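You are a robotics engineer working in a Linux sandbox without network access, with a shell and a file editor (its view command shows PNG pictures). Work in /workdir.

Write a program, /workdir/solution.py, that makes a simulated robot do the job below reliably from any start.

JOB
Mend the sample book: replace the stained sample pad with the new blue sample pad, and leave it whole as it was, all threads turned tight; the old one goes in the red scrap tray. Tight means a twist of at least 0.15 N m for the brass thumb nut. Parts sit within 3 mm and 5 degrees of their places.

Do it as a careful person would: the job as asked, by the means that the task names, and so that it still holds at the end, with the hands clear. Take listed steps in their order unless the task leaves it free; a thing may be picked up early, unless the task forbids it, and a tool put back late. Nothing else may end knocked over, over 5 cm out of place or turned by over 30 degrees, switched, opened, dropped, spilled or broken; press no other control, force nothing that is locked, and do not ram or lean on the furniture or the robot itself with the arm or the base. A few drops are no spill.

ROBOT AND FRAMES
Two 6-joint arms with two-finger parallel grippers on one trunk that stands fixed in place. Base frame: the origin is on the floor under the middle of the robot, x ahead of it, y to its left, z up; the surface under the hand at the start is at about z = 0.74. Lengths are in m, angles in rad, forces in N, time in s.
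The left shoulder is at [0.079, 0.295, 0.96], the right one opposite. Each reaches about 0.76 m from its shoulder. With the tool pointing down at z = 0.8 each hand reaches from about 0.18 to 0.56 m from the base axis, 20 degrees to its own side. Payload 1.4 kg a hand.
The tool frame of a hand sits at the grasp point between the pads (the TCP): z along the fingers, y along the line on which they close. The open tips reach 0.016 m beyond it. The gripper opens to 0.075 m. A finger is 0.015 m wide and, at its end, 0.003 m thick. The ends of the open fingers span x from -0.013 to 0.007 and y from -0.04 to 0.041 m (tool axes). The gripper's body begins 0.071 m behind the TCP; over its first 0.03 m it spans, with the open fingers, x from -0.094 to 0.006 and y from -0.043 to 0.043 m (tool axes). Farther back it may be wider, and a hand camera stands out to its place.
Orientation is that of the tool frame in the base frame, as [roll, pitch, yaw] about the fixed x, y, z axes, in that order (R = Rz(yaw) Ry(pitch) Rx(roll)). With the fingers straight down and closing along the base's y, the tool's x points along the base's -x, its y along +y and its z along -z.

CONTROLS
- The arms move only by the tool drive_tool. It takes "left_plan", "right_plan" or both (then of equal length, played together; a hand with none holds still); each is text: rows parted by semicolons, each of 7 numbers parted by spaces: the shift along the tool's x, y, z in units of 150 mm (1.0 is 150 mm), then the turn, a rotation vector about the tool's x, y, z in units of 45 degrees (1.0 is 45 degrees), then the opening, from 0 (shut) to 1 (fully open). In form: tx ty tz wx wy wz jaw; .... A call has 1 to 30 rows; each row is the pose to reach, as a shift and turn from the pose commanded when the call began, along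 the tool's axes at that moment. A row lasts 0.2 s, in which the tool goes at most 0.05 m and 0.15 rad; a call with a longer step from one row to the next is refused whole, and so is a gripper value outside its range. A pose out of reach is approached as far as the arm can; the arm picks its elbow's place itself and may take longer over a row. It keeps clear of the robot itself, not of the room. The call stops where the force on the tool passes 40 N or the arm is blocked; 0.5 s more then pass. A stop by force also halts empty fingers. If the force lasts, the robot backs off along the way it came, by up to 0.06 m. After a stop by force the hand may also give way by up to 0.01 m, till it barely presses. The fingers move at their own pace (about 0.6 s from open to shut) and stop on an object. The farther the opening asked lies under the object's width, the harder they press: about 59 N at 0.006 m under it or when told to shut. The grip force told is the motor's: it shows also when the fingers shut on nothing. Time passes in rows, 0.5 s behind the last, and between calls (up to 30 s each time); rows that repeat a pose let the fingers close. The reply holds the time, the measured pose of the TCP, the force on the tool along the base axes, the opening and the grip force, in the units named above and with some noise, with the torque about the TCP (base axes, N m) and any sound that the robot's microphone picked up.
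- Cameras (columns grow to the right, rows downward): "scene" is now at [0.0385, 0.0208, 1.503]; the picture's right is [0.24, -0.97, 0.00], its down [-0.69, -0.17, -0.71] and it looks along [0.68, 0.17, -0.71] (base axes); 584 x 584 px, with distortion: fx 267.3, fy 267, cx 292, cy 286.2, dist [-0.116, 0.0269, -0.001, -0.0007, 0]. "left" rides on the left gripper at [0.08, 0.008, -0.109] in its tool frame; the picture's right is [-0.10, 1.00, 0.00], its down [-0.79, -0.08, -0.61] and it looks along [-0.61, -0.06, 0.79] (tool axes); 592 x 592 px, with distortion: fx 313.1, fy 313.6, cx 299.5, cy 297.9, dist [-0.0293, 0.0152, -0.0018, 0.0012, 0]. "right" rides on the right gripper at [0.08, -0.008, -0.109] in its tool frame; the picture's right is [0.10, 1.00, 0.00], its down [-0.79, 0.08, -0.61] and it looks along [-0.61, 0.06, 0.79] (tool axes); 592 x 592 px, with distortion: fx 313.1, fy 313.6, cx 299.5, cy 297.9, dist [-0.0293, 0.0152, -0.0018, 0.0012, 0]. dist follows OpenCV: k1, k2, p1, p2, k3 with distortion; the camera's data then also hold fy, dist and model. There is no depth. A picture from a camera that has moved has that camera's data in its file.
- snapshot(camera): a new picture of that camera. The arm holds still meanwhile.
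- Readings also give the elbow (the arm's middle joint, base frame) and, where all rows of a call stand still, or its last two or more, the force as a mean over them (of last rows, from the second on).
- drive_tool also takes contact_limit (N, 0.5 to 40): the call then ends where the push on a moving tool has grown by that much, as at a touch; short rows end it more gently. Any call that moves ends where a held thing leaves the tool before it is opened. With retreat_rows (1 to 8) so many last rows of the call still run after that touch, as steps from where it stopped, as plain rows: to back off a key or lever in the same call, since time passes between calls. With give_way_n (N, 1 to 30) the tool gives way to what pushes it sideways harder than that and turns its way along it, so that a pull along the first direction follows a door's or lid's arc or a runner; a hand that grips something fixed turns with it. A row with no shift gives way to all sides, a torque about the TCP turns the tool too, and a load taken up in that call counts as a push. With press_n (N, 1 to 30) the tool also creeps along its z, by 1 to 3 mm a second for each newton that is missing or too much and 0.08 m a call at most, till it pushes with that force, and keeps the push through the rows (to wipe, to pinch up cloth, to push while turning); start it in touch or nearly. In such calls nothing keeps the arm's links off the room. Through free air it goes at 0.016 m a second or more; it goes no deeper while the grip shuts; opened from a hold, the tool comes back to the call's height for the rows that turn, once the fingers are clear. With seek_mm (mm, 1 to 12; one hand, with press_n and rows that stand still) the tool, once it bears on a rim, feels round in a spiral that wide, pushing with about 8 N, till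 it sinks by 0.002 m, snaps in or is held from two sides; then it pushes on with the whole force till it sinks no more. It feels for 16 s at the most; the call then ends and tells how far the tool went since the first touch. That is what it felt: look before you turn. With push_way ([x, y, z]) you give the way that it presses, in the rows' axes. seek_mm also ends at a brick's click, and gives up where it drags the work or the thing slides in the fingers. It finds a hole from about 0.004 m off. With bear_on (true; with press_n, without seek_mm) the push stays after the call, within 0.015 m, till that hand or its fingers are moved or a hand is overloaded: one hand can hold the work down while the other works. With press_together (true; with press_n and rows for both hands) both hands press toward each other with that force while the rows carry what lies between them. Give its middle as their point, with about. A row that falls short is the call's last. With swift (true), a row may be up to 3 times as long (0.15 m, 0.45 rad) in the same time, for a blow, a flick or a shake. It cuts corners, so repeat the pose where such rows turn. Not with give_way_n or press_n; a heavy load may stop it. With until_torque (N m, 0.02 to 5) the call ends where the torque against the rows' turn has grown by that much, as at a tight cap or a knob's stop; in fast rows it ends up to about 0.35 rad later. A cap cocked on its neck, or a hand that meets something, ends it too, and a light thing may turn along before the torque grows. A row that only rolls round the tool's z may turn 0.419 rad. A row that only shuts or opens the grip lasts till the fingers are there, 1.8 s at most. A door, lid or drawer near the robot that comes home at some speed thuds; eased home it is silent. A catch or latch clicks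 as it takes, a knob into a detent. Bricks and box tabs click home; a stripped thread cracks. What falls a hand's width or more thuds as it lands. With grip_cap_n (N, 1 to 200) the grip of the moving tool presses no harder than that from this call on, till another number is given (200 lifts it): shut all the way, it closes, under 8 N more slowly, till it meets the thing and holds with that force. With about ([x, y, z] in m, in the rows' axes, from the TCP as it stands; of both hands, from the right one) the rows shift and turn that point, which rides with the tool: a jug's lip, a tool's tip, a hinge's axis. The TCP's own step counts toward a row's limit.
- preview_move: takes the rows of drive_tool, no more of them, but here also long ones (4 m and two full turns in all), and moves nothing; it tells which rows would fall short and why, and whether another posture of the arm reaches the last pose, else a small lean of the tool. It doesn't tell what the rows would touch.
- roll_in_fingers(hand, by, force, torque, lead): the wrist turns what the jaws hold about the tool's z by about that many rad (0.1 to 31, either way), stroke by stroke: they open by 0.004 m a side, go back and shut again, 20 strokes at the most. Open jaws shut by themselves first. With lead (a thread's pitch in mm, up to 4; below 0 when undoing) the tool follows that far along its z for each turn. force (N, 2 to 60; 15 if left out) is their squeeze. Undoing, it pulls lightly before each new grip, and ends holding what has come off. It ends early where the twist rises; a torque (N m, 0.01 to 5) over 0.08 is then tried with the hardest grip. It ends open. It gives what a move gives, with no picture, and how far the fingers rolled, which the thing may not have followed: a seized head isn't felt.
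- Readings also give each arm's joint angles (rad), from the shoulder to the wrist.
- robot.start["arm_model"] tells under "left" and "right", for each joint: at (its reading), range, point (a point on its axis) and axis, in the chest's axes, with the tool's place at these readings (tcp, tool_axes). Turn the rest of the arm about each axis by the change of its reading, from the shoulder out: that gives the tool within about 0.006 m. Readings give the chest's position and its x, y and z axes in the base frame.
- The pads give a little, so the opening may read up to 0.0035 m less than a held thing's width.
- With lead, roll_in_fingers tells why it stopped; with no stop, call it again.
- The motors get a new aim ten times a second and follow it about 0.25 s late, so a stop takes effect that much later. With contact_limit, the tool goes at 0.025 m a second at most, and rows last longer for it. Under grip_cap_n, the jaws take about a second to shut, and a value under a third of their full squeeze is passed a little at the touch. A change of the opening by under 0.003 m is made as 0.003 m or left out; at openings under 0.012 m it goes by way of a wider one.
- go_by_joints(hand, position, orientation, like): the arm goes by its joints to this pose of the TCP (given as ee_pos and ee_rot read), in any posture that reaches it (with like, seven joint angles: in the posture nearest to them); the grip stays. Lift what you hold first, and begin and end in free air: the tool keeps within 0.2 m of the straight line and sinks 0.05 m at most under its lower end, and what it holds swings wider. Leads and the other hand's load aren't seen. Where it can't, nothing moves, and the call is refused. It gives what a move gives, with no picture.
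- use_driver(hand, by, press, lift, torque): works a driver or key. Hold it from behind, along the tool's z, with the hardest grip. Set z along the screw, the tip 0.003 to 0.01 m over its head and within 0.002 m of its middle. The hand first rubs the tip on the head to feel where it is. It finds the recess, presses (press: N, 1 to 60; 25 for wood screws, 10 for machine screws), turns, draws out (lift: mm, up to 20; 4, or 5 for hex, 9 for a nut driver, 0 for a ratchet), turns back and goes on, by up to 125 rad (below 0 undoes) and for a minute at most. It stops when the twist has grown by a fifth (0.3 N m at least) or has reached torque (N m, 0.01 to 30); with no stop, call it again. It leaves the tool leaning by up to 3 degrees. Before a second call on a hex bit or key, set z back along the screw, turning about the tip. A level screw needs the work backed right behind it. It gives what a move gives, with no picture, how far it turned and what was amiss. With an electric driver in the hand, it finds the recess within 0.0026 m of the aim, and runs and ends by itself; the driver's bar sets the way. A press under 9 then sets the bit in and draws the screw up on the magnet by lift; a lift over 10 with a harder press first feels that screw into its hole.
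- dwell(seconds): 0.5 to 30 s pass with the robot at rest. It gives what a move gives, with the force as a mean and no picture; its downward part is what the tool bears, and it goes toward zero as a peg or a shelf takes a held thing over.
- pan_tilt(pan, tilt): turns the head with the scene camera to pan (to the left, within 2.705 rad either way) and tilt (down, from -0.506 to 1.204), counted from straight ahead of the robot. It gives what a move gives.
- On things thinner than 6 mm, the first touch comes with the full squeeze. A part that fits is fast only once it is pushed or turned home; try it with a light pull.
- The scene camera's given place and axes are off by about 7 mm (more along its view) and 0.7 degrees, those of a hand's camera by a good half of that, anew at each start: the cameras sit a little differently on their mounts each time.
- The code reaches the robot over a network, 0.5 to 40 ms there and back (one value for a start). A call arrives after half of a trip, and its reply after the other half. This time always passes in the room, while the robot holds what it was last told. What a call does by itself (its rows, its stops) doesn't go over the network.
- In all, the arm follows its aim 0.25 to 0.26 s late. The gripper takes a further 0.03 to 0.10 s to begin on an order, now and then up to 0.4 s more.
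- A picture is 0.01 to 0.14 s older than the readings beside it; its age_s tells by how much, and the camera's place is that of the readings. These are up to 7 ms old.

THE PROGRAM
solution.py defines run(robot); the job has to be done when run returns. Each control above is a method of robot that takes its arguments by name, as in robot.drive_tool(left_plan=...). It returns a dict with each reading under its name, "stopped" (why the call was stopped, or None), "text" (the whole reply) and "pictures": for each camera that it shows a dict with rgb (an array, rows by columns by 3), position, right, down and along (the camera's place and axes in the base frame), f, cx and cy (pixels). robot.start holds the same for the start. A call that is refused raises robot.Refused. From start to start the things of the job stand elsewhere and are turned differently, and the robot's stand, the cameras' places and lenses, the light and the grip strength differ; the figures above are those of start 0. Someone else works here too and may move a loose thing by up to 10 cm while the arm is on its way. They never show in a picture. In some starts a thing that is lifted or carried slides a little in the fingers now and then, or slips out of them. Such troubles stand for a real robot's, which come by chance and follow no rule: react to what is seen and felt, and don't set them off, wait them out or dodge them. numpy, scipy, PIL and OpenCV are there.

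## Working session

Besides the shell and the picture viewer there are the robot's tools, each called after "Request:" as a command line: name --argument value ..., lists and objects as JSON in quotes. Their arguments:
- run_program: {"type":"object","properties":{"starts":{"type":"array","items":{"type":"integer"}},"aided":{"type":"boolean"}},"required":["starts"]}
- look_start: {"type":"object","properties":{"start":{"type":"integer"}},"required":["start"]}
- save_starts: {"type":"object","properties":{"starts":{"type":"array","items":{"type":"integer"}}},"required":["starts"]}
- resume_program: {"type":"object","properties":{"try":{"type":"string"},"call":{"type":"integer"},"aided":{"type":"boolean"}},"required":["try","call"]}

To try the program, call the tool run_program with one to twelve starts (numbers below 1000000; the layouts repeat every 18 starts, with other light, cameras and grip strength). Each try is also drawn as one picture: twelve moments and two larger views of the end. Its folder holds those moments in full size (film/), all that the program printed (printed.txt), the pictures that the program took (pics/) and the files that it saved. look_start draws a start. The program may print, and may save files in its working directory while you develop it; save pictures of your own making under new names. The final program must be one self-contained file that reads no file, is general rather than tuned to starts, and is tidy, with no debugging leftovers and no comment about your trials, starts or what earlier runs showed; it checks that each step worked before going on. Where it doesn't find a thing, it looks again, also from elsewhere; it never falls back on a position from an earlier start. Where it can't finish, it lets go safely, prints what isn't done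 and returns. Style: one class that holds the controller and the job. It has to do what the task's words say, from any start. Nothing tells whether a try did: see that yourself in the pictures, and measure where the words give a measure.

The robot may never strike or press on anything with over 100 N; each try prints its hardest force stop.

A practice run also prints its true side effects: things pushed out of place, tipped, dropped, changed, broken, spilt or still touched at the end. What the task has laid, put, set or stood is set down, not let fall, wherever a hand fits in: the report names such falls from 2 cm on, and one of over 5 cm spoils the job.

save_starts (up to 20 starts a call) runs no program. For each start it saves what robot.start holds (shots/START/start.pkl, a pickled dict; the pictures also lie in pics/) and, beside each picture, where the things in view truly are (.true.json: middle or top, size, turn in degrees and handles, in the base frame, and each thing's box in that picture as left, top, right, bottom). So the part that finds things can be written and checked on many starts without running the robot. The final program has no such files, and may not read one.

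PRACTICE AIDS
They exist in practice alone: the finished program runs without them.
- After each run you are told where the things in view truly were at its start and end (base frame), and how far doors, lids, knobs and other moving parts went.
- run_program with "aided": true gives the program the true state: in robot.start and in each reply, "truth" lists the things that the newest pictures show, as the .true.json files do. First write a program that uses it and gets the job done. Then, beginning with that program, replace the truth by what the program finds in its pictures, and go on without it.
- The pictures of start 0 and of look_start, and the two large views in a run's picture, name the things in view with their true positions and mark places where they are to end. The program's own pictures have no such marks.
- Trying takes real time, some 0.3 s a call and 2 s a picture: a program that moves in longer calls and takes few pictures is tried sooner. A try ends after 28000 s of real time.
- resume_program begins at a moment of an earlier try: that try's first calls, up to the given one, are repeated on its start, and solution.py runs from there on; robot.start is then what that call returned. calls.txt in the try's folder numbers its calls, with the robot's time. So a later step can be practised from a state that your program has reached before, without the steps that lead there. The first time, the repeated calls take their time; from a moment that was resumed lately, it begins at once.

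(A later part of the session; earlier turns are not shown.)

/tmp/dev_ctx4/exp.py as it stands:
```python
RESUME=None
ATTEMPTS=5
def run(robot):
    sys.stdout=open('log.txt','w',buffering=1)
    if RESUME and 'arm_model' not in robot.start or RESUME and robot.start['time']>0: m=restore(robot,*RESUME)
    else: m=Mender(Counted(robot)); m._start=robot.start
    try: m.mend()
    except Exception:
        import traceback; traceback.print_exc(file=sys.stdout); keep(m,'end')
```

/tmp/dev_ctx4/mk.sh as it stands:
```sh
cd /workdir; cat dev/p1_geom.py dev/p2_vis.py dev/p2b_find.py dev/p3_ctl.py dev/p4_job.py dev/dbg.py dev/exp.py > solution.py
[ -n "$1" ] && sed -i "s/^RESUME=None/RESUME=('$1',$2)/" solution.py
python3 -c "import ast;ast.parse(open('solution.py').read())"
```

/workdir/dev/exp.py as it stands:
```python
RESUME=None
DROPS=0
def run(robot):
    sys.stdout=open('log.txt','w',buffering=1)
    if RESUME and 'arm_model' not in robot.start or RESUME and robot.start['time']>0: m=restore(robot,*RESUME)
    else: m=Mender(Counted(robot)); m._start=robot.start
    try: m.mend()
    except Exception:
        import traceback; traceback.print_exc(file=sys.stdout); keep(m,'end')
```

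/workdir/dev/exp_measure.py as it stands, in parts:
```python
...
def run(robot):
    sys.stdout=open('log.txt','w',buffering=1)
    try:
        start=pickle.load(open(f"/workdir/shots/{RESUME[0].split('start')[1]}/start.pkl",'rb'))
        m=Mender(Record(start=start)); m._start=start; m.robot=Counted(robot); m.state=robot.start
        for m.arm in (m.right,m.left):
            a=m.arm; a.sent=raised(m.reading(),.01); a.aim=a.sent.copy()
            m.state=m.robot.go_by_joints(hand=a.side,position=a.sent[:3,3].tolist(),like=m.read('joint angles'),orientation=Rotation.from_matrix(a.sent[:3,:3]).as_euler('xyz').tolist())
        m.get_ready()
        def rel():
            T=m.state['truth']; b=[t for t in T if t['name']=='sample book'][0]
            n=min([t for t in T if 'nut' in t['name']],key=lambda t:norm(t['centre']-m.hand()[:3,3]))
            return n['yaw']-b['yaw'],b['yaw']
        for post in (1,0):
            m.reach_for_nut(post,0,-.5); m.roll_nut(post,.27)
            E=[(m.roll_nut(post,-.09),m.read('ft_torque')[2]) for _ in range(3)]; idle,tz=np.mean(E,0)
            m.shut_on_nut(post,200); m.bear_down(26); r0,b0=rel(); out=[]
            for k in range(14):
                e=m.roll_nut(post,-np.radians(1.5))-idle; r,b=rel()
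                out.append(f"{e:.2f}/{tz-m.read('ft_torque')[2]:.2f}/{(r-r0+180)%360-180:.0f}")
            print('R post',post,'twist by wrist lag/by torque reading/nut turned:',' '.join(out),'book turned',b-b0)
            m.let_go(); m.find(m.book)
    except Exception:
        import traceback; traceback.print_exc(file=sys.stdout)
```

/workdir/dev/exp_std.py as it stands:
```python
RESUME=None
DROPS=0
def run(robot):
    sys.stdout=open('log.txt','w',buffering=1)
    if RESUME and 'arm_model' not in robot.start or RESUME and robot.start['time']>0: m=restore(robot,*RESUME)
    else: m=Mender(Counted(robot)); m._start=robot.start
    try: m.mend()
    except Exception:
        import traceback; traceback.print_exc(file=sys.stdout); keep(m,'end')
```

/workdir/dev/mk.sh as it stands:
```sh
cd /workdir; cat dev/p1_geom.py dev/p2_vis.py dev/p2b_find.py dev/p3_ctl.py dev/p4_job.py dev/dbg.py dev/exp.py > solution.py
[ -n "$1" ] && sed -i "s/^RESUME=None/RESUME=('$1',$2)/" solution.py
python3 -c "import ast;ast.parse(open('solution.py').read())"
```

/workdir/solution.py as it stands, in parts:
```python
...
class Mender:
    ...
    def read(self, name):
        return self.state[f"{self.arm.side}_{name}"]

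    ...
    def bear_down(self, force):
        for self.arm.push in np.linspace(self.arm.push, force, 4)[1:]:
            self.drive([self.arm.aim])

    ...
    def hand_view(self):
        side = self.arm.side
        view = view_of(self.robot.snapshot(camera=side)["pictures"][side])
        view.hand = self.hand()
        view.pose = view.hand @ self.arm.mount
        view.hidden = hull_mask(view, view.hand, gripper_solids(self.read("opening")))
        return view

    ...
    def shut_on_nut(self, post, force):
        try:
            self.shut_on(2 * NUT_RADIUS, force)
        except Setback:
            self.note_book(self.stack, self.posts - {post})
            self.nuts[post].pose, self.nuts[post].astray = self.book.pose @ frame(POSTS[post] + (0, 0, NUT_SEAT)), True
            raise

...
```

```bash
cd /workdir; sed -n 1560,1875p solution.py
```

```text
            if stuck > 1 and height < floor + min(0.0025 + 0.0005 * stuck, slack):
                break
            if stuck > 14 or beat > 1000:
                raise Setback(f"the {self.held.name} doesn't go down on the posts")

    # ------------------------------------------------------------ the nuts

    def reach_for_nut(self, post, rise, roll):
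        """Bring the fingers round the nut on a post with the wrist rolled; return the nut's pose."""
        rise = np.clip(rise, 0, THREAD)
        foot = frame(POSTS[post] + (0, 0, NUT_SEAT + rise))
        heading = self.bearing(self.book.pose @ foot) + roll - yaw_of(self.book.pose)
        grip = foot @ hand_pose((0, 0, 0.006 - 0.7 * rise + TIP), heading)
        if norm((self.book.pose @ grip - self.arm.aim)[:3, 3]) < 0.02:
            self.move(self.book.pose @ grip)
            self.settle(self.book.pose @ grip)
        self.reach_for(self.book, grip, 2 * NUT_RADIUS)
        return self.book.pose @ foot

    def shut_on_nut(self, post, force):
        try:
            self.shut_on(2 * NUT_RADIUS, force)
        except Setback:
            self.note_book(self.stack, self.posts - {post})
            self.nuts[post].pose, self.nuts[post].astray = self.book.pose @ frame(POSTS[post] + (0, 0, NUT_SEAT)), True
            raise

    def roll_nut(self, post, by, drift=np.zeros(3)):
        """Roll the hand down a nut's thread, or up if by is negative.

        Returns the wrist's effort, friction included, from how far it trails its command.
        """
        arm, start, count = self.arm, self.arm.aim, int(np.ceil(abs(by) / 0.135))
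        self.drive([shifted(start @ upright((0, 0, LEAD * by * share), by * share), share * drift)
                    for share in np.arange(1, count + 1) / count])
        self.screwed[post] += by
        return np.sign(by) * STIFFNESS[5] * (joints_for(arm, self.reading())[0] - joints_for(arm, arm.sent)[0])[5]

    def spin_nut(self, post, by, rise, place):
        """Turn a loose nut by a whole stroke, keeping the book from wandering off its place; return the nut's pose."""
        foot = self.reach_for_nut(post, rise, by / 2)
        self.shut_on_nut(post, 30)
        before = self.hand()
        drift = (apply(place, POSTS[post]) - self.arm.aim[:3, 3]) * (1, 1, 0)
        self.roll_nut(post, by, drift.clip(-0.004, 0.004))
        self.book.pose = shifted(self.book.pose, (self.hand() - before)[:3, 3] * (1, 1, 0))
        return self.hand() @ inv(before) @ foot

    def wrench(self, post, by, push):
        """Turn a seated nut step by step, pressing on it so that the book doesn't turn along.

        It ends early when the nut is tight, the book turns or the fingers slip. Returns the
        greatest twist that the nut took, and by how much harder to press the next time.
        """
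        way = np.sign(by)
        self.reach_for_nut(post, 0, by / 2 - self.screwed[post] % FLAT)
        self.roll_nut(post, -way * 0.27)
        idle = np.mean([self.roll_nut(post, way * 0.09) for _ in range(3)])
        self.shut_on_nut(post, 200)
        self.bear_down(push)
        start, yaw, height = self.screwed[post], yaw_of(self.book.pose), self.hand()[2, 3]
        twists, harder = [], 0
        while abs(self.screwed[post] - start) < abs(by) - 0.01 and not harder and way * max(twists + [0]) < TIGHT:
            twists.append(self.roll_nut(post, way * FLAT / (2 if twists and twists[-1] < 0.1 else 4)) - idle)
            if twists[-1] > 0.15:
                self.track(self.book)
            if self.hand()[2, 3] < height - 0.0025:
                harder = -4
            elif abs(wrap(yaw_of(self.book.pose) - yaw)) > 0.09:
                harder = 5
        self.roll_nut(post, -way * 0.02)
        self.let_go()
        return max(twists), harder

    def unscrew(self, post):
        """Turn a nut off its post and lay it on the table."""
        self.fetch_book()
        push = 18
        for _ in range(5):
            harder = self.wrench(post, -3 * FLAT, push)[1]
            push += harder
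            if not harder:
                break
        else:
            raise Setback("the thumb nut doesn't come loose")
        place = self.book.pose
        for stroke in range(11):
            if stroke:
                self.let_go()
            pose = self.spin_nut(post, -STROKE, LEAD * STROKE * stroke, place)
        self.set_jaws(0)
        self.note_book(self.stack, self.posts - {post})
        self.lift_off(self.nuts[post], pose)

    def start_nut(self, post):
        """Set a nut on the cover, where its place is seen exactly, and from there on its post."""
        nut, book = self.nuts[post], self.book
        self.pick_squarely(nut)
        heading = yaw_of(book.pose) + (0 if post else np.pi)
        rest = apply(levelled(book.pose, TABLE), (0, 0.012, NUT_SEAT))
        self.set_down(upright(rest, heading - heading_of(inv(self.load))), book)
        grip = hand_pose((0, 0, nut.hold + TIP), heading - yaw_of(nut.pose))
        self.close_on(nut, grip, 2 * NUT_RADIUS)
        view = self.hand_view()
        self.track(book, view)
        nut.pose = levelled(nut.pose, (book.pose @ frame((0, 0.012, NUT_SEAT)))[2, 3])
        self.track(nut, view)
        floor = nut.pose[2, 3]
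        self.held, self.load, nut.pose = nut, inv(view.hand) @ nut.pose, None
        self.move(raised(self.arm.aim, 0.018), step=0.004)
        for peck in range(16):
            miss = 0.0006 * np.sqrt(peck) * np.array([np.cos(2.4 * peck), np.sin(2.4 * peck), 0])
            goal = np.r_[apply(book.pose, POSTS[post] + (0, 0, POST_TOP) + miss)[:2], floor + 0.0105]
            pose = shifted(self.arm.aim, goal - (self.arm.aim @ self.load)[:3, 3])
            self.move(at_height(self.arm.aim, pose[2, 3] + 0.005), raised(pose, 0.005), pose, step=0.006)
            self.settle(pose, (0.0003, 0.0003, 0.0012), 8)
            start, axis = self.arm.aim, (self.arm.aim @ self.load)[:3, 3]
            depth = start[2, 3] - pose[2, 3] + 0.009
            self.drive([upright(axis - (0, 0, depth * min(1, beat / 10)), 0.06 * np.sin(beat * np.pi / 3.5))
                        @ frame(-axis) @ start for beat in range(1, 15)])
            height = (self.hand() @ self.load)[2, 3] - floor
            if height < 0.0062:
                break
        else:
            raise Setback("the thumb nut doesn't go on its post")
        self.let_go()
        self.screwed[post] = 0.0
        self.note_book(self.stack, self.posts | {post})

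    def screw_down(self, post):
        """Spin a nut down until it is near its seat."""
        place = self.book.pose
        while self.screwed[post] < 8.5 * STROKE:
            self.spin_nut(post, STROKE, THREAD - LEAD * self.screwed[post], place)
            self.let_go()

    def tighten(self, post):
        push = 18
        for _ in range(14):
            greatest, harder = self.wrench(post, 5 * FLAT, push)
            if greatest > (TIGHT_ENOUGH if harder else TIGHT):
                return
            push = np.clip(push + harder, 10, 28)
        raise Setback("the thumb nut doesn't get tight")

    # ------------------------------------------------------------ the job

    def tray_spots(self, pad):
        """Poses of a pad on the tray's floor, the roomiest first."""
        tray, corners = self.tray, corners_of(pad)
        poses = [levelled(tray.pose, TABLE) @ upright((x, y, TRAY_WALL), yaw) for x, y, yaw in product(
            np.linspace(-0.06, 0.06, 9), np.linspace(-0.042, 0.042, 7), np.arange(24) * np.pi / 12)]
        rooms = [(TRAY[:2] - np.abs(apply(inv(tray.pose) @ pose, corners)[:, :2])).min() - TRAY_WALL for pose in poses]
        return [poses[index] for index in np.argsort(rooms)[::-1] if rooms[index] > 0.008]

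    def lies_in_tray(self, pad):
        return (np.abs(apply(inv(self.tray.pose) @ pad.pose, corners_of(pad))) < TRAY).all()

    def scrap(self):
        """Lay the stained pad in the tray, with the arm that is nearer to it."""
        if self.tray.pose is None:
            self.find(self.tray)
        arm = self.right if self.tray.pose[1, 3] < 0.02 else self.left
        if arm is self.right and self.old.pose[1, 3] > 0.06:
            self.use(self.left)
            grip, goal = self.plan_carry(self.old, self.rest_spots)
            self.pick(self.old, grip)
            self.set_down(goal)
        self.use(arm)
        if not arm.calibrated:
            self.find(self.old)
            self.calibrate_joints(self.old)
        self.find(self.tray)
        if not self.lies_in_tray(self.old) or self.choose_grip(self.old, self.tray_spots(self.old)):
            grip, goal = self.plan_carry(self.old, self.tray_spots)
            self.pick(self.old, grip)
            self.set_down(goal, self.tray)
            self.find(self.tray)
        self.find(self.old)
        self.scrapped = self.lies_in_tray(self.old)
        if not self.scrapped:
            raise Setback("the stained pad doesn't lie in the tray")

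    def get_ready(self):
        for self.arm in (self.right, self.left):
            self.park()
            self.calibrate_mount()
        self.find(self.book)
        self.calibrate_joints(self.book)
        views = self.survey()
        for thing in (self.tray, self.board, self.new):
            thing.pose = next((match.pose for match in self.matches_in(views, thing)), None)
        self.fetch_book()
        self.calibrate_joints(self.book)

    def work(self):
        """Do what is left of the job."""
        if self.bench is None:
            self.get_ready()
        for thing in self.things:
            if thing.astray:
                self.retrieve(thing)
        if self.new not in self.stack:
            while self.posts:
                self.unscrew(max(self.posts))
            while self.old in self.stack:
                self.take_off(self.stack[-1])
            if not self.scrapped:
                self.scrap()
            self.put_on(self.new)
        if self.cover not in self.stack:
            self.put_on(self.cover)
        if not self.tight:
            for post in (0, 1):
                self.fetch_book()
                if post not in self.posts:
                    self.start_nut(post)
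                self.screw_down(post)
            for post in (1, 0, 1, 0):       # each nut eases the other as it squeezes the pads
                self.tighten(post)
            self.tight = True
        self.return_book()
        self.park()

    # ------------------------------------------------------------ setbacks

    def free_hand(self):
        """Lay down or let go of what is in the fingers, rise, and tell the robot exactly where to be."""
        arm = self.arm
        if self.held:
            self.held.astray = True
            self.put_aside()
        self.let_go()
        self.move(withdrawn(arm.aim, max(0, TABLE + 0.1 - arm.aim[2, 3])), step=0.01)
        self.park()
        with suppress(self.robot.Refused):
            self.state = self.robot.go_by_joints(
                hand=arm.side, position=arm.sent[:3, 3].tolist(), like=self.read("joint angles"),
                orientation=Rotation.from_matrix(arm.sent[:3, :3]).as_euler("xyz").tolist())
        self.set_jaws(OPEN)

    def is_back_on(self, part):
        """Whether a part that was astray sits on the posts; if so, it counts as in the book."""
        place = inv(self.book.pose) @ part.pose
        if part in self.nuts:
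            post = self.nuts.index(part)
            if apart(place, frame(POSTS[post])) < 0.003 and place[2, 3] < POST_TOP - 0.001 and tilt_of(place) < 0.1:
                self.note_book(self.stack, self.posts | {post})
        elif norm(place[:3, 3] - (0, 0, part.seat)) < 0.003 and norm(twist(place)[3:]) < 0.06:
            self.note_book(self.stack + [part], ())
        return not part.astray

    def retrieve(self, part):
        """Find a part that is astray, and regrip it until it lies on the table the right way up."""
        for _ in range(8):
            self.use(self.right if self.right.calibrated and part is self.old and part.pose[1, 3] < 0.03 else self.left)
            self.find(part)
            if not part.astray or self.is_back_on(part):
                return
            tilt, height = tilt_of(part.pose), part.pose[2, 3] - TABLE
            floor = min(part.floors, key=lambda floor: abs(height - floor))
            if tilt < 0.07 and abs(height - floor) < 0.008:
                part.pose, part.astray = levelled(part.pose, TABLE + floor), False
                return
            if abs(part.pose[2, 1]) > 0.5 and self.draw_book_from(part):
                self.find(part)
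            self.lay_flat(part)
        raise Setback(f"the {part.name} can't be laid flat")

    def lay_flat(self, part):
        """Lay a tilted part on the table; if it can't be gripped as it lies, shift it."""
        toppled = part in self.nuts and tilt_of(part.pose) > part.most_tilt
        choice = self.righting_grip(part) if toppled else self.choose_grip(part, self.rest_spots(part))
        if choice and part.misses < 2:
            part.misses += 1
            self.pick(part, choice[0])
            part.misses = 0
            self.set_down(choice[1])
            part.astray = part in self.nuts     # a nut may topple as it is let go
        else:
            part.misses = 0
            self.bring_into_the_open(part)

    def righting_grip(self, nut):
        """A grip on a nut that isn't upright, and a pose from which it settles as near upright as may be."""
        swing, lie = grips_round(nut, (-0.53, 0.79)), nut.pose
        spots = [spot for spot in self.rest_spots(nut) if all(self.possible(spot @ grip, nut) for grip in swing)][:8]
        for tilt, way, spin in product((0.15, 0.35, 1.57, 1.77, 1.87, np.pi), (1, -1), np.arange(12) * FLAT):
            nut.pose = lie @ upright((0, 0, 0), spin)
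            height = NUT_RADIUS * np.sin(tilt) + NUT_HEIGHT / 2 * abs(np.cos(tilt)) - 0.001
            attitude = frame((0, 0, height), (0, way * tilt, 0)) @ frame((0, 0, -NUT_HEIGHT / 2))
            goals = [spot @ attitude for spot in spots]
            choice = abs(nut.pose[2, 1]) < 0.2 and self.choose_grip(nut, goals, grips_round)
            if choice:
                return choice
        return None

    def mend(self):
        for attempt in range(ATTEMPTS + 1):
            try:
                if attempt:
                    self.free_hand()
                if attempt < ATTEMPTS:
                    self.work()
                    print("The sample book is mended.")
                    return
            except (Setback, self.robot.Refused, ValueError, cv2.error) as trouble:
                print(f"Setback: {trouble}.")
        steps = {"the stained pad isn't in the tray": self.scrapped, "the blue pad isn't in": self.new in self.stack,
                 "the cover isn't on": self.cover in self.stack, "the nuts haven't been tightened": self.tight}
        print("Not done:", "; ".join(step for step, done in steps.items() if not done) or "the book isn't put back")


def run(robot):
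    Mender(robot).mend()
```

```bash
cd /workdir; sed -n 1,70p solution.py; sed -n 715,1000p solution.py
```

```text
"""Mend the sample book: swap its stained pad for the new blue one.

The left arm slides the book within easy reach, takes it apart, puts it together and
slides it back; the arm that is nearer to the tray takes the stained pad there. The hand
cameras find things by their colours and, once calibrated against the fingers and a thing
on the table, place them exactly by fitting their edges. The arms are soft, so they press
by aiming beyond what they touch, and feel a twist by how far the wrist trails its aim.

Poses are 4 x 4 matrices. The frame of a thing sits in the middle of its underside,
with x along its length and, for the parts of the book, +y toward the posts.
"""
from collections import namedtuple
from contextlib import suppress
from functools import cache
from itertools import combinations, islice, product, takewhile
from types import SimpleNamespace as Record

import cv2
import numpy as np
from numpy.linalg import inv, norm
from scipy.optimize import least_squares
from scipy.spatial.transform import Rotation

ATTEMPTS = 22
TABLE = 0.74
OPEN = 0.075                        # the widest opening of the jaws
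TIP = 0.016                         # how far the fingertips reach beyond the TCP
CAMERA_BOX = ((0, -0.035, -0.16), (0.097, 0.035, -0.096))
STIFFNESS = np.array([80, 80, 80, 10, 10, 10])      # of the joints, in N m per rad
PLAY = 0.0014                       # the hand's lost motion when the joints reverse
SWING = 1.18                        # how far an arm turns about its base before it meets the trunk
COVER = (0.075, 0.029, 0.008)       # half length, half width, thickness
PAD = (0.074, 0.028, 0.012)
TRAY = (0.12, 0.085, 0.03)
TRAY_WALL = 0.004
BOARD = (0.1, 0.05, 0.012)
STRIPE = 0.011                      # where a pad's plain binding strip begins
PAD_SEAT = 0.032                    # heights in the book
COVER_SEAT = 0.044
NUT_SEAT = 0.052
POST_TOP = 0.060
POSTS = np.array([[-0.05, 0.016, 0.0], [0.05, 0.016, 0.0]])
NUT_RADIUS, NUT_HEIGHT = 0.0121, 0.014
NUT_PROFILE = ((0.007, 0), (0.0123, 0.0035), (0.0123, 0.0125), (0.0105, 0.014))    # radius and height
THREAD = 0.005                      # how far a nut travels on its post
LEAD = 0.0008 / (2 * np.pi)         # and how far for each rad
FLAT = np.pi / 6                    # from one flat of a nut to the next
STROKE = 7 * FLAT                   # the longest roll of the wrist
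TIGHT, TIGHT_ENOUGH = 0.32, 0.25    # twists in N m, well over the 0.15 that is asked
# A finger's outline as its camera sees it (tool axes, y counted from the pad).
FINGER = np.array([[-38.1, 1.3, -21.9], [-16.8, -0.1, 1.8], [-4.6, 0, 16], [6.0, 0, 16],
                   [6.2, 2.7, 16], [6.6, 7.3, -11.4], [6.8, 14.3, -28.75]]) / 1000
PLAIN, LIGHT, DARK, YELLOW, BLUE, RUDDY = range(6)  # kinds of edge, by what lies on their inner side
PIECE = 8                           # points in one piece of an edge
AREA = ((0.15, 0.85), (-0.45, 0.8)) # the part of the room that is searched and mapped
CELL = 0.004
# Colours: ranges of pinkness, warmth and lightness, counted from the table's.
MAT = ((-0.1, 0.02), (-0.4, 0.2), (-3, 0.5))
WOOD = ((0.2, 0.36), (0.05, 0.7), (-3, 0.2))
LABEL = ((0.07, 0.18), (-0.15, 0.25), (-0.15, 3))
NAVY = ((0.1, 0.28), (-1.2, -0.14), (-3, 3))
OCHRE = ((0.0, 0.16), (0.25, 0.9), (-3, 3))
GREEN = ((-0.7, -0.1), (-0.3, 0.3), (-3, 3))
BRASS = ((-0.5, -0.03), (0.35, 2), (-3, 3))
RED = ((0.45, 1.5), (-0.1, 1.2), (-3, 3))
Patch = namedtuple("Patch", "half y0 y1 z colour")     # a level rectangle of one colour on a thing


# ---------------------------------------------------------------- poses



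class Mender:
    """The controller of the arms, and the job."""

    def __init__(self, robot):
        self.robot = robot
        self.state = robot.start
        self.right, self.left = arm_geometry(robot.start, "right"), arm_geometry(robot.start, "left")
        for arm in (self.right, self.left):
            self.arm = arm                                      # the arm at work
            arm.errors, arm.shift = np.zeros(6), np.zeros(3)    # true minus read joint angles, and place
            arm.sent = self.reading()                           # the pose commanded, as the robot counts it
            arm.aim = self.reading()                            # the true pose that is meant by it
            arm.jaw, arm.push = OPEN, 0.0
            arm.mount = inv(arm.sent) @ view_of(robot.start["pictures"][arm.side]).pose
            arm.calibrated = False
        nut = (NUT_RADIUS, NUT_RADIUS, NUT_HEIGHT)
        self.nuts = [thing_of(name, nut, nut_model, coat(nut, BRASS, 0.009), hold=0.0025, least_share=0.22,
                              most_tilt=0.5) for name in ("first nut", "second nut")]
        self.cover = thing_of("cover", COVER, cover_model, hold=0.0005, seat=COVER_SEAT, patches=[
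            Patch(0.075, 0.002, 0.029, 0.008, WOOD), Patch(0.05, -0.023, -0.001, 0.008, LABEL)])
        self.green = thing_of("green pad", PAD, None, coat(PAD, GREEN, 0.012), seat=PAD_SEAT - PAD[2])
        self.old = thing_of("stained pad", PAD, pale_pad_model, coat(PAD, OCHRE, 0.008))
        self.new = thing_of("blue pad", PAD, blue_pad_model, coat(PAD, NAVY, 0.008), floors=(BOARD[2], 0.0))
        self.tray = thing_of("scrap tray", TRAY, tray_model, coat(TRAY, RED, 0.004, 0.026), blocks=tray_walls())
        self.board = thing_of("board", BOARD, None, coat(BOARD, OCHRE, 0.009), blocks=[block(*BOARD[:2], 0.016)])
        self.book = thing_of("book", (*COVER[:2], NUT_SEAT + THREAD + NUT_HEIGHT), None, None)
        self.things = [self.book, self.tray, self.board, self.new, self.old, self.cover, *self.nuts]
        self.note_book([self.green, self.old, self.cover], {0, 1})
        self.held, self.load = None, None       # the thing that is carried, and its pose in the hand
        self.free, self.inland = None, None     # maps of AREA: the bare table, and the distance to its edge
        self.table_end = AREA[1][1]
        self.home, self.bench = None, None      # where the book lay, and where it is worked on
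        self.screwed = [0.0, 0.0]               # how far the fingers have turned each nut down
        self.scrapped, self.tight = False, False

    def note_book(self, stack, posts):
        """Record which parts are in the book now, and which posts have their nuts."""
        self.stack, self.posts = stack, set(posts)
        part = stack[-1]
        top = part.seat + part.size[2]
        self.book.shape = book_model(top, sorted(posts))
        self.book.patches = [patch._replace(z=patch.z + part.seat) for patch in part.patches]
        capped, bare = (NUT_RADIUS, NUT_RADIUS, self.book.size[2]), (0.004, 0.004, POST_TOP)
        self.book.blocks = [block(*COVER[:2], top)] + [
            block(*(capped if post in posts else bare), place) for post, place in enumerate(POSTS)]
        self.book.hold = top - 0.018
        for fitted in stack + [self.nuts[post] for post in posts]:
            fitted.pose, fitted.astray = None, False

    # ------------------------------------------------------------ the hand's pose

    def read(self, name):
        return self.state[f"{self.arm.side}_{name}"]

    def reading(self):
        return frame(self.read("ee_pos"), Rotation.from_euler("xyz", self.read("ee_rot")).as_rotvec())

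    def corrected(self, reading, errors, shift):
        joints = joints_for(self.arm, reading)[0]
        return shifted(tool_for(self.arm, joints + errors) @ inv(tool_for(self.arm, joints)) @ reading, shift)

    def hand(self):
        """The true pose of the hand, as far as it is known."""
        return self.corrected(self.reading(), self.arm.errors, self.arm.shift)

    def bearing(self, pose):
        return np.arctan2(pose[1, 3] - self.arm.base[1], pose[0, 3] - self.arm.base[0])

    def distance(self, pose):
        return norm(pose[:2, 3] - self.arm.base[:2])

    def sag_at(self, pose):
        """How far the hand hangs under its aim while the shoulder is lifting it."""
        return 0.04 * self.distance(pose) ** 2

    def ahead(self, bearing, distance, height=0.0):
        return np.r_[self.arm.base[:2] + distance * np.array([np.cos(bearing), np.sin(bearing)]), TABLE + height]

    def nearer(self, pose, by):
        bearing = self.bearing(pose)
        return shifted(pose, (-by * np.cos(bearing), -by * np.sin(bearing), 0))

    def reachable(self, pose, margin=0.06):
        joints, spare = joints_for(self.arm, shifted(pose, -self.arm.shift))
        joints = joints - self.arm.errors
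        low, high = self.arm.limits.T
        return (spare > 0.006 + margin / 10 and (joints > low + margin).all() and (joints < high - margin).all()
                and not self.past_table_end(pose))

    def past_table_end(self, pose):
        """How far the hand or the forearm would stand out past the table's left end, where a wall may be."""
        outermost = max(apply(pose, hand_bulk(OPEN))[:, 1].max(), apply(pose, self.arm.wrist)[1] + 0.08)
        return max(0, outermost - self.table_end)

    def within_reach(self, pose, spare):
        """A pose drawn in until the arm has reach to spare: with the elbow straight, its readings can't be trusted."""
        arm = self.arm
        for _ in range(3):
            joints, left_over = joints_for(arm, shifted(pose, -arm.shift))
            excess = joints[0] - np.clip(joints[0], 0.05 - SWING, SWING - 0.05)
            pose = upright(arm.base, excess) @ frame(-arm.base) @ self.nearer(pose, max(0, spare - left_over))
        return pose

    def others(self, thing):
        return [other for other in self.things if other.pose is not None and other is not thing]

    def bulk(self):
        """Points that fill the hand and its load."""
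        between = points_in([apply(self.load, corners_of(self.held))]) if self.held else hand_bulk(0)
        return np.vstack([hand_bulk(OPEN), between])

    def ground(self, points):
        return np.max([top_under(other, points) for other in self.others(None)], 0)

    def room_for(self, poses, but=None, bulk=None):
        """The least distance from the hand and its load, at these poses, to the things on the table."""
        bulk = self.bulk() if bulk is None else bulk
        points = np.vstack([apply(pose, bulk) for pose in poses])
        points = points[points[:, 2] < TABLE + 0.12]
        beside_board = but is not None and but is not self.book and lies_low(but)
        return min([gap_to(other, points).min(initial=1) for other in self.others(but)
                    if beside_board or other is not self.board] + [1])

    def clear_of_trunk(self, pose):
        """Whether the hand can come down to pose without meeting the robot's body; near it, the robot is asked."""
        if apply(pose, hand_bulk(OPEN))[:, 0].min() > 0.185:
            return True
        above, goal = (self.command_for(shifted(pose, (-0.008, 0, z))) for z in (0.04, 0))
        rows = self.path(self.arm.sent, above, 0.1, 0.6) + [goal]
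        return "would meet" not in self.robot.preview_move(**self.plan_for(rows))["text"]

    def possible(self, pose, thing, opening=None):
        """Whether the hand can come down on a thing, or with it, to pose."""
        if not (pose[2, 2] < -0.45 and self.reachable(pose) and self.reachable(raised(pose, 0.02))):
            return False
        bulk = hand_bulk(opening_for(2 * thing.size[1]) if opening is None else opening)
        bulk = bulk.clip(None, (1, 1, TIP - 0.01))      # the fingertips may touch what lies beneath
        return ((apply(pose, bulk)[:, 2] > TABLE + np.where(bulk[:, 2] < -0.03, 0.012, 0.001)).all()
                and self.room_for([pose, withdrawn(pose, 0.015)], thing, bulk) > 0.003 and self.clear_of_trunk(pose))

    # ------------------------------------------------------------ moving

    def command_for(self, pose):
        """What to ask of the robot, within its joints' limits, for the hand to be at pose and push as it should."""
        arm = self.arm
        joints = joints_for(arm, shifted(self.within_reach(pose, 0.009), -arm.shift))[0]
        if arm.push:
            levers = [(tool_for(arm, joints + step) - tool_for(arm, joints))[2, 3] / 1e-4 for step in np.eye(6) * 1e-4]
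            joints = joints - arm.push * np.array(levers) / STIFFNESS
        low, high = arm.limits.T
        return tool_for(arm, np.clip(joints - arm.errors, low + 0.03, high - 0.03))

    def plan_for(self, commands):
        arm, units = self.arm, np.repeat([0.15, np.pi / 4], 3)
        rows = [np.r_[twist(inv(arm.sent) @ pose) / units, arm.jaw / OPEN] for pose in commands]
        return {arm.side + "_plan": "; ".join(" ".join(f"{value:.6f}" for value in row) for row in rows)}

    def drive(self, path, **options):
        """Send the hand along a path of true poses."""
        arm, poses = self.arm, [self.arm.sent]
        for pose in path:
            start, goal = poses[-1], self.command_for(pose)
            change = twist(inv(start) @ goal)
            poses += [goal] if norm(change[:3]) < 0.045 and norm(change[3:]) < 0.145 else self.path(start, goal)
        for first in range(1, len(poses), 22):
            part = poses[first:first + 22]
            self.state = self.robot.drive_tool(**self.plan_for(part), **options)
            arm.sent = part[-1]
            lag = twist(inv(arm.sent) @ self.reading())
            if self.state["stopped"] or norm(lag[:3]) + 0.1 * norm(lag[3:]) > 0.045 + 0.008 * arm.push:
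                arm.sent, arm.aim, arm.push = self.reading(), self.hand(), 0.0
                reason, self.state = self.state["stopped"], self.robot.dwell(seconds=1)
                self.check_load()
                raise Setback(f"the {arm.side} arm stopped short: {reason or 'it was held back'}")
        arm.aim = path[-1]
        self.check_load()

    def check_load(self):
        thing = self.held
        if thing and self.read("opening") < thing.size[1]:
            thing.pose, thing.astray, self.held = self.hand() @ self.load, True, None
            raise Setback(f"the {thing.name} slipped out of the fingers")

    def path(self, start, goal, step=0.025, turn=0.13):
        """A straight line, on which the wrist turns the way that its joints allow."""
        a, b = joints_for(self.arm, start)[0], joints_for(self.arm, goal)[0]
        change = b - a
        swing = abs(change[5] - change[0]) + abs(change[1:4].sum()) + abs(change[4])
        swing += abs(change[0]) * max(norm(start[:2, 2]), norm(goal[:2, 2]))
        count = int(np.ceil(max(norm((goal - start)[:3, 3]) / step, swing / turn, 1)))
        poses = []
        for share in np.arange(1, count) / count:
            pose = tool_for(self.arm, a + share * change)
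            pose[:3, 3] = start[:3, 3] + share * (goal - start)[:3, 3]
            poses.append(pose)
        return poses + [goal]

    def move(self, *goals, step=0.025):
        starts = (self.arm.aim,) + goals
        self.drive([pose for a, b in zip(starts, goals) for pose in self.path(a, b, step)])

    def travel(self, goal):
        """Go up, over and down to goal, no higher than what is in the way demands."""
        for height in TABLE + np.arange(0.05, 0.16, 0.008):
            a, b = (at_height(pose, max(pose[2, 3], height)) for pose in (self.arm.aim, goal))
            if self.room_for([a] + self.path(a, b)) > 0.01 + self.sag_at(a):
                break
        self.move(a, a, b, b, goal, step=0.02)

    def skim(self, *corners):
        """A path past corners on which the hand and its load just clear the table and the things on it."""
        line = [corners[0]] + [pose for a, b in zip(corners, corners[1:]) for pose in self.path(a, b, 0.012)]
        bulk, heights = self.bulk(), []
        for pose in line:
            points = apply(pose, bulk)
            heights.append(pose[2, 3] + (self.ground(points) + 0.014 - points[:, 2]).max())
        line = [at_height(pose, max(heights[max(0, index - 1):index + 2])) for index, pose in enumerate(line)]
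        lifting = np.diff([joints_for(self.arm, pose)[0][1] for pose in line], prepend=np.pi) < 0
        return [raised(pose, lifts * self.sag_at(pose)) for pose, lifts in zip(line, lifting)]

    def carry(self, goal):
        """Take the load to goal by the lowest of several ways."""
        start, way = self.arm.aim, (goal - self.arm.aim)[:3, 3]
        line = self.path(start, goal)
        halfway, aside = line[len(line) // 2], np.cross(way, (0, 0, 1)) / 3
        vias = [shifted(goal, -way), shifted(start, way), shifted(halfway, aside), shifted(halfway, -aside)]
        routes = [self.skim(start, goal)] + [self.skim(start, via, goal) for via in vias if self.reachable(via)
                                             and self.over_table(via[None, :3, 3], 0.09)[0]]
        route = min(routes, key=lambda route: sum(
            (pose @ self.load)[2, 3] - TABLE + 0.3 * max(0, self.distance(pose) - 0.45) for pose in route))
        self.move(route[0], *route, route[-1], goal, step=0.0125)

    def settle(self, goal, within=(0.0007, 0.0007, 0.001), tries=6):
        """Aim off until the hand, which friction holds back, has come to goal or bears on something."""
        for _ in range(tries):
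            miss = (goal - self.hand())[:3, 3]
            if (np.abs(miss) < within).all() or norm(self.read("contact_force")) > 20:
                break
            lead = (self.arm.aim - goal)[:3, 3] + miss * (0.7, 0.7, 0.9)
            self.move(shifted(goal, lead.clip((-0.016, -0.016, -0.008), 0.016)))

    def go(self, goal):
        self.move(goal, step=0.008)
        self.settle(goal)

    def set_jaws(self, opening, force=200):
        self.arm.jaw = opening
        self.drive([self.arm.aim], grip_cap_n=force)

    def bear_down(self, force):
        for self.arm.push in np.linspace(self.arm.push, force, 4)[1:]:
            self.drive([self.arm.aim])

    def park(self):
        bearing = 0.25 * np.sign(self.arm.base[1])
        self.travel(hand_pose(self.ahead(bearing, 0.24, 0.2), bearing))

    def use(self, arm):
        if arm is not self.arm:
            self.park()
            self.arm = arm

    # ------------------------------------------------------------ looking

    def hand_view(self):
        side = self.arm.side
        view = view_of(self.robot.snapshot(camera=side)["pictures"][side])
        view.hand = self.hand()
        view.pose = view.hand @ self.arm.mount
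        view.hidden = hull_mask(view, view.hand, gripper_solids(self.read("opening")))
        return view

    def view_past_load(self):
        """A picture that also tells how the held thing sits in the fingers now."""
        view, thing = self.hand_view(), self.held
        play = np.array([0.003, 0.001, 0.001, 0.003, 0.04, 0.01])
        doubts = [doubt_of(0.002, 0.0003, 0.002, 0.001)] if thing in self.nuts else [
            np.diag(play ** 2), np.diag((play * (2.5, 1, 5, 1, 2.5, 1)) ** 2)]
        fits = [fit_edges(view, view.hand @ self.load, thing.shape, doubt) for doubt in doubts]
        fit = fits[-1] if fits[-1].share > fits[0].share + 0.04 else fits[0]
        if fit.share < 0.7 * thing.least_share:
            raise Setback(f"the {thing.name} has shifted in the fingers")
        self.load = inv(view.hand) @ fit.pose
        view.hidden |= hull_mask(view, fit.pose, [corners_of(thing)])
```

```bash
cd /workdir; python3 - <<'E'
s=open('dev/exp_measure.py').read()
s=s.replace("for post in (1,0):","for post in (0,1):")
s=s.replace("            m.shut_on_nut(post,200); m.bear_down(26); r0,b0=rel(); out=[]",
"            m.hand_view(); r0,b0=rel(); m.shut_on_nut(post,200); r1,_=rel(); m.bear_down(26); r2,_=rel(); out=[]\n            print('R before/after grip/after push',r0,r1,r2)")
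open('dev/exp_measure.py','w').write(s)
E
cp dev/exp_measure.py dev/exp.py; sh dev/mk.sh 041_start301 1188; cp dev/exp_std.py dev/exp.py; tail -30 solution.py
```

```text
    m.drive=fake
    return _carry(m,goal)
Mender.carry=carry
RESUME=('041_start301',1188)
DROPS=0
def run(robot):
    sys.stdout=open('log.txt','w',buffering=1)
    try:
        start=pickle.load(open(f"/workdir/shots/{RESUME[0].split('start')[1]}/start.pkl",'rb'))
        m=Mender(Record(start=start)); m._start=start; m.robot=Counted(robot); m.state=robot.start
        for m.arm in (m.right,m.left):
            a=m.arm; a.sent=raised(m.reading(),.01); a.aim=a.sent.copy()
            m.state=m.robot.go_by_joints(hand=a.side,position=a.sent[:3,3].tolist(),like=m.read('joint angles'),orientation=Rotation.from_matrix(a.sent[:3,:3]).as_euler('xyz').tolist())
        m.get_ready()
        def rel():
            T=m.state['truth']; b=[t for t in T if t['name']=='sample book'][0]
            n=min([t for t in T if 'nut' in t['name']],key=lambda t:norm(t['centre']-m.hand()[:3,3]))
            return n['yaw']-b['yaw'],b['yaw']
        for post in (0,1):
            m.reach_for_nut(post,0,-.5); m.roll_nut(post,.27)
            E=[(m.roll_nut(post,-.09),m.read('ft_torque')[2]) for _ in range(3)]; idle,tz=np.mean(E,0)
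            m.hand_view(); r0,b0=rel(); m.shut_on_nut(post,200); r1,_=rel(); m.bear_down(26); r2,_=rel(); out=[]
            print('R before/after grip/after push',r0,r1,r2)
            for k in range(14):
                e=m.roll_nut(post,-np.radians(1.5))-idle; r,b=rel()
                out.append(f"{e:.2f}/{tz-m.read('ft_torque')[2]:.2f}/{(r-r0+180)%360-180:.0f}")
            print('R post',post,'twist by wrist lag/by torque reading/nut turned:',' '.join(out),'book turned',b-b0)
            m.let_go(); m.find(m.book)
    except Exception:
        import traceback; traceback.print_exc(file=sys.stdout)
```

Request:
resume_program --try "041_start301" --call 1188 --aided true

```text
start 301: the program ran to its end; ended at 1902 s after 154 calls; force stops 0; side effects: none; picture: runs/044_start301/film.png
truly, at the start (base frame, m): sample book middle [0.522, 0.099, 0.77], turned -124.0 degrees; red sample pad middle [0.522, 0.099, 0.754], turned -124.0 degrees; green sample pad middle [0.522, 0.099, 0.766], turned -124.0 degrees; blue sample pad middle [0.645, 0.417, 0.758], turned -173.0 degrees; front cover middle [0.522, 0.099, 0.788], turned -124.0 degrees; brass thumb nut middle [0.563, 0.132, 0.799], turned -124.0 degrees; brass thumb nut middle [0.507, 0.049, 0.799], turned -124.0 degrees; stained sample pad middle [0.522, 0.099, 0.778], turned -124.0 degrees; scrap tray top [0.609, -0.151, 0.744], turned -65.0 degrees; red scrap tray middle [0.609, -0.151, 0.755], turned -65.0 degrees; spare pad board middle [0.59, 0.375, 0.746], turned -96.0 degrees
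truly, at the end (base frame, m): sample book middle [0.361, 0.158, 0.77], turned -114.0 degrees; red sample pad middle [0.361, 0.158, 0.754], turned -114.0 degrees; green sample pad middle [0.361, 0.158, 0.766], turned -114.0 degrees; blue sample pad middle [0.362, 0.158, 0.778], turned -114.0 degrees; front cover middle [0.362, 0.158, 0.788], turned -114.0 degrees; brass thumb nut middle [0.396, 0.197, 0.799], turned 63.0 degrees; brass thumb nut middle [0.356, 0.106, 0.799], turned 4.0 degrees; stained sample pad middle [0.594, -0.126, 0.75], turned -20.0 degrees; scrap tray top [0.609, -0.151, 0.744], turned -65.0 degrees; spare pad board middle [0.59, 0.375, 0.746], turned -96.0 degrees; red scrap tray middle [0.609, -0.151, 0.755], turned -65.0 degrees
```

```bash
cd /workdir; cp dev/old/final_v2.py solution.py; grep "^R" runs/044*/log.txt; tail -3 runs/044*/log.txt; ls runs | tail -30; ls runs/041_start301; cat runs/041_start301/printed.txt
```

```text
R before/after grip/after push 159.0 159.0 159.0
R post 0 twist by wrist lag/by torque reading/nut turned: 0.16/0.08/0 0.20/0.08/1 0.15/0.08/1 0.12/0.09/3 0.15/0.02/4 0.12/0.03/6 0.15/0.03/7 0.13/0.12/9 0.14/0.02/10 0.13/0.01/12 0.14/0.05/13 0.16/-0.01/15 0.09/0.10/17 0.14/0.04/18 book turned 0.0
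R before/after grip/after push 102.0 102.0 102.0
R post 1 twist by wrist lag/by torque reading/nut turned: 0.03/-0.13/0 0.07/0.04/0 0.15/0.02/0 0.21/0.09/0 0.11/0.04/2 0.10/0.11/4 0.10/0.00/5 0.09/0.04/7 0.13/0.05/8 0.12/0.06/9 0.15/-0.01/11 0.12/-0.01/12 0.12/0.01/14 0.12/0.04/15 book turned 0.0
   open t1902 [365.3 155.2 872.4] e [ 1.4 -1.  -3.6] -0.1 Fz -0.7 Tz -0.01 o 0.0749 0.1   front [362, 158, 788] -114 0 | sampl [361, 158, 770] -114 0
    fit030 book share 0.70 n 56 at [362.5 158.7 740.8] -114.2 moved [ 2.  -0.8  0.8] [-0.6 -0.1 -2.2]
    fit031 book share 0.70 n 56 at [362.5 158.6 740.8] -114.2 moved [-1.6 -2.3 -0.2] [-0.7  0.3  0.1]
037_start114
037_start115
037_start212
037_start213
037_start214
037_start215
037_start216
037_start93
038_start107
038_start202
038_start208
038_start209
038_start83
038_start90
039_start209
040_start208
041_start300
041_start301
041_start302
041_start303
041_start304
041_start305
041_start306
041_start307
041_start308
041_start309
041_start310
041_start311
043_start301
044_start301
calls.txt
film
film.png
pics
printed.txt
solution.py
Setback: the stained pad slipped out of the fingers.
The sample book is mended.
```

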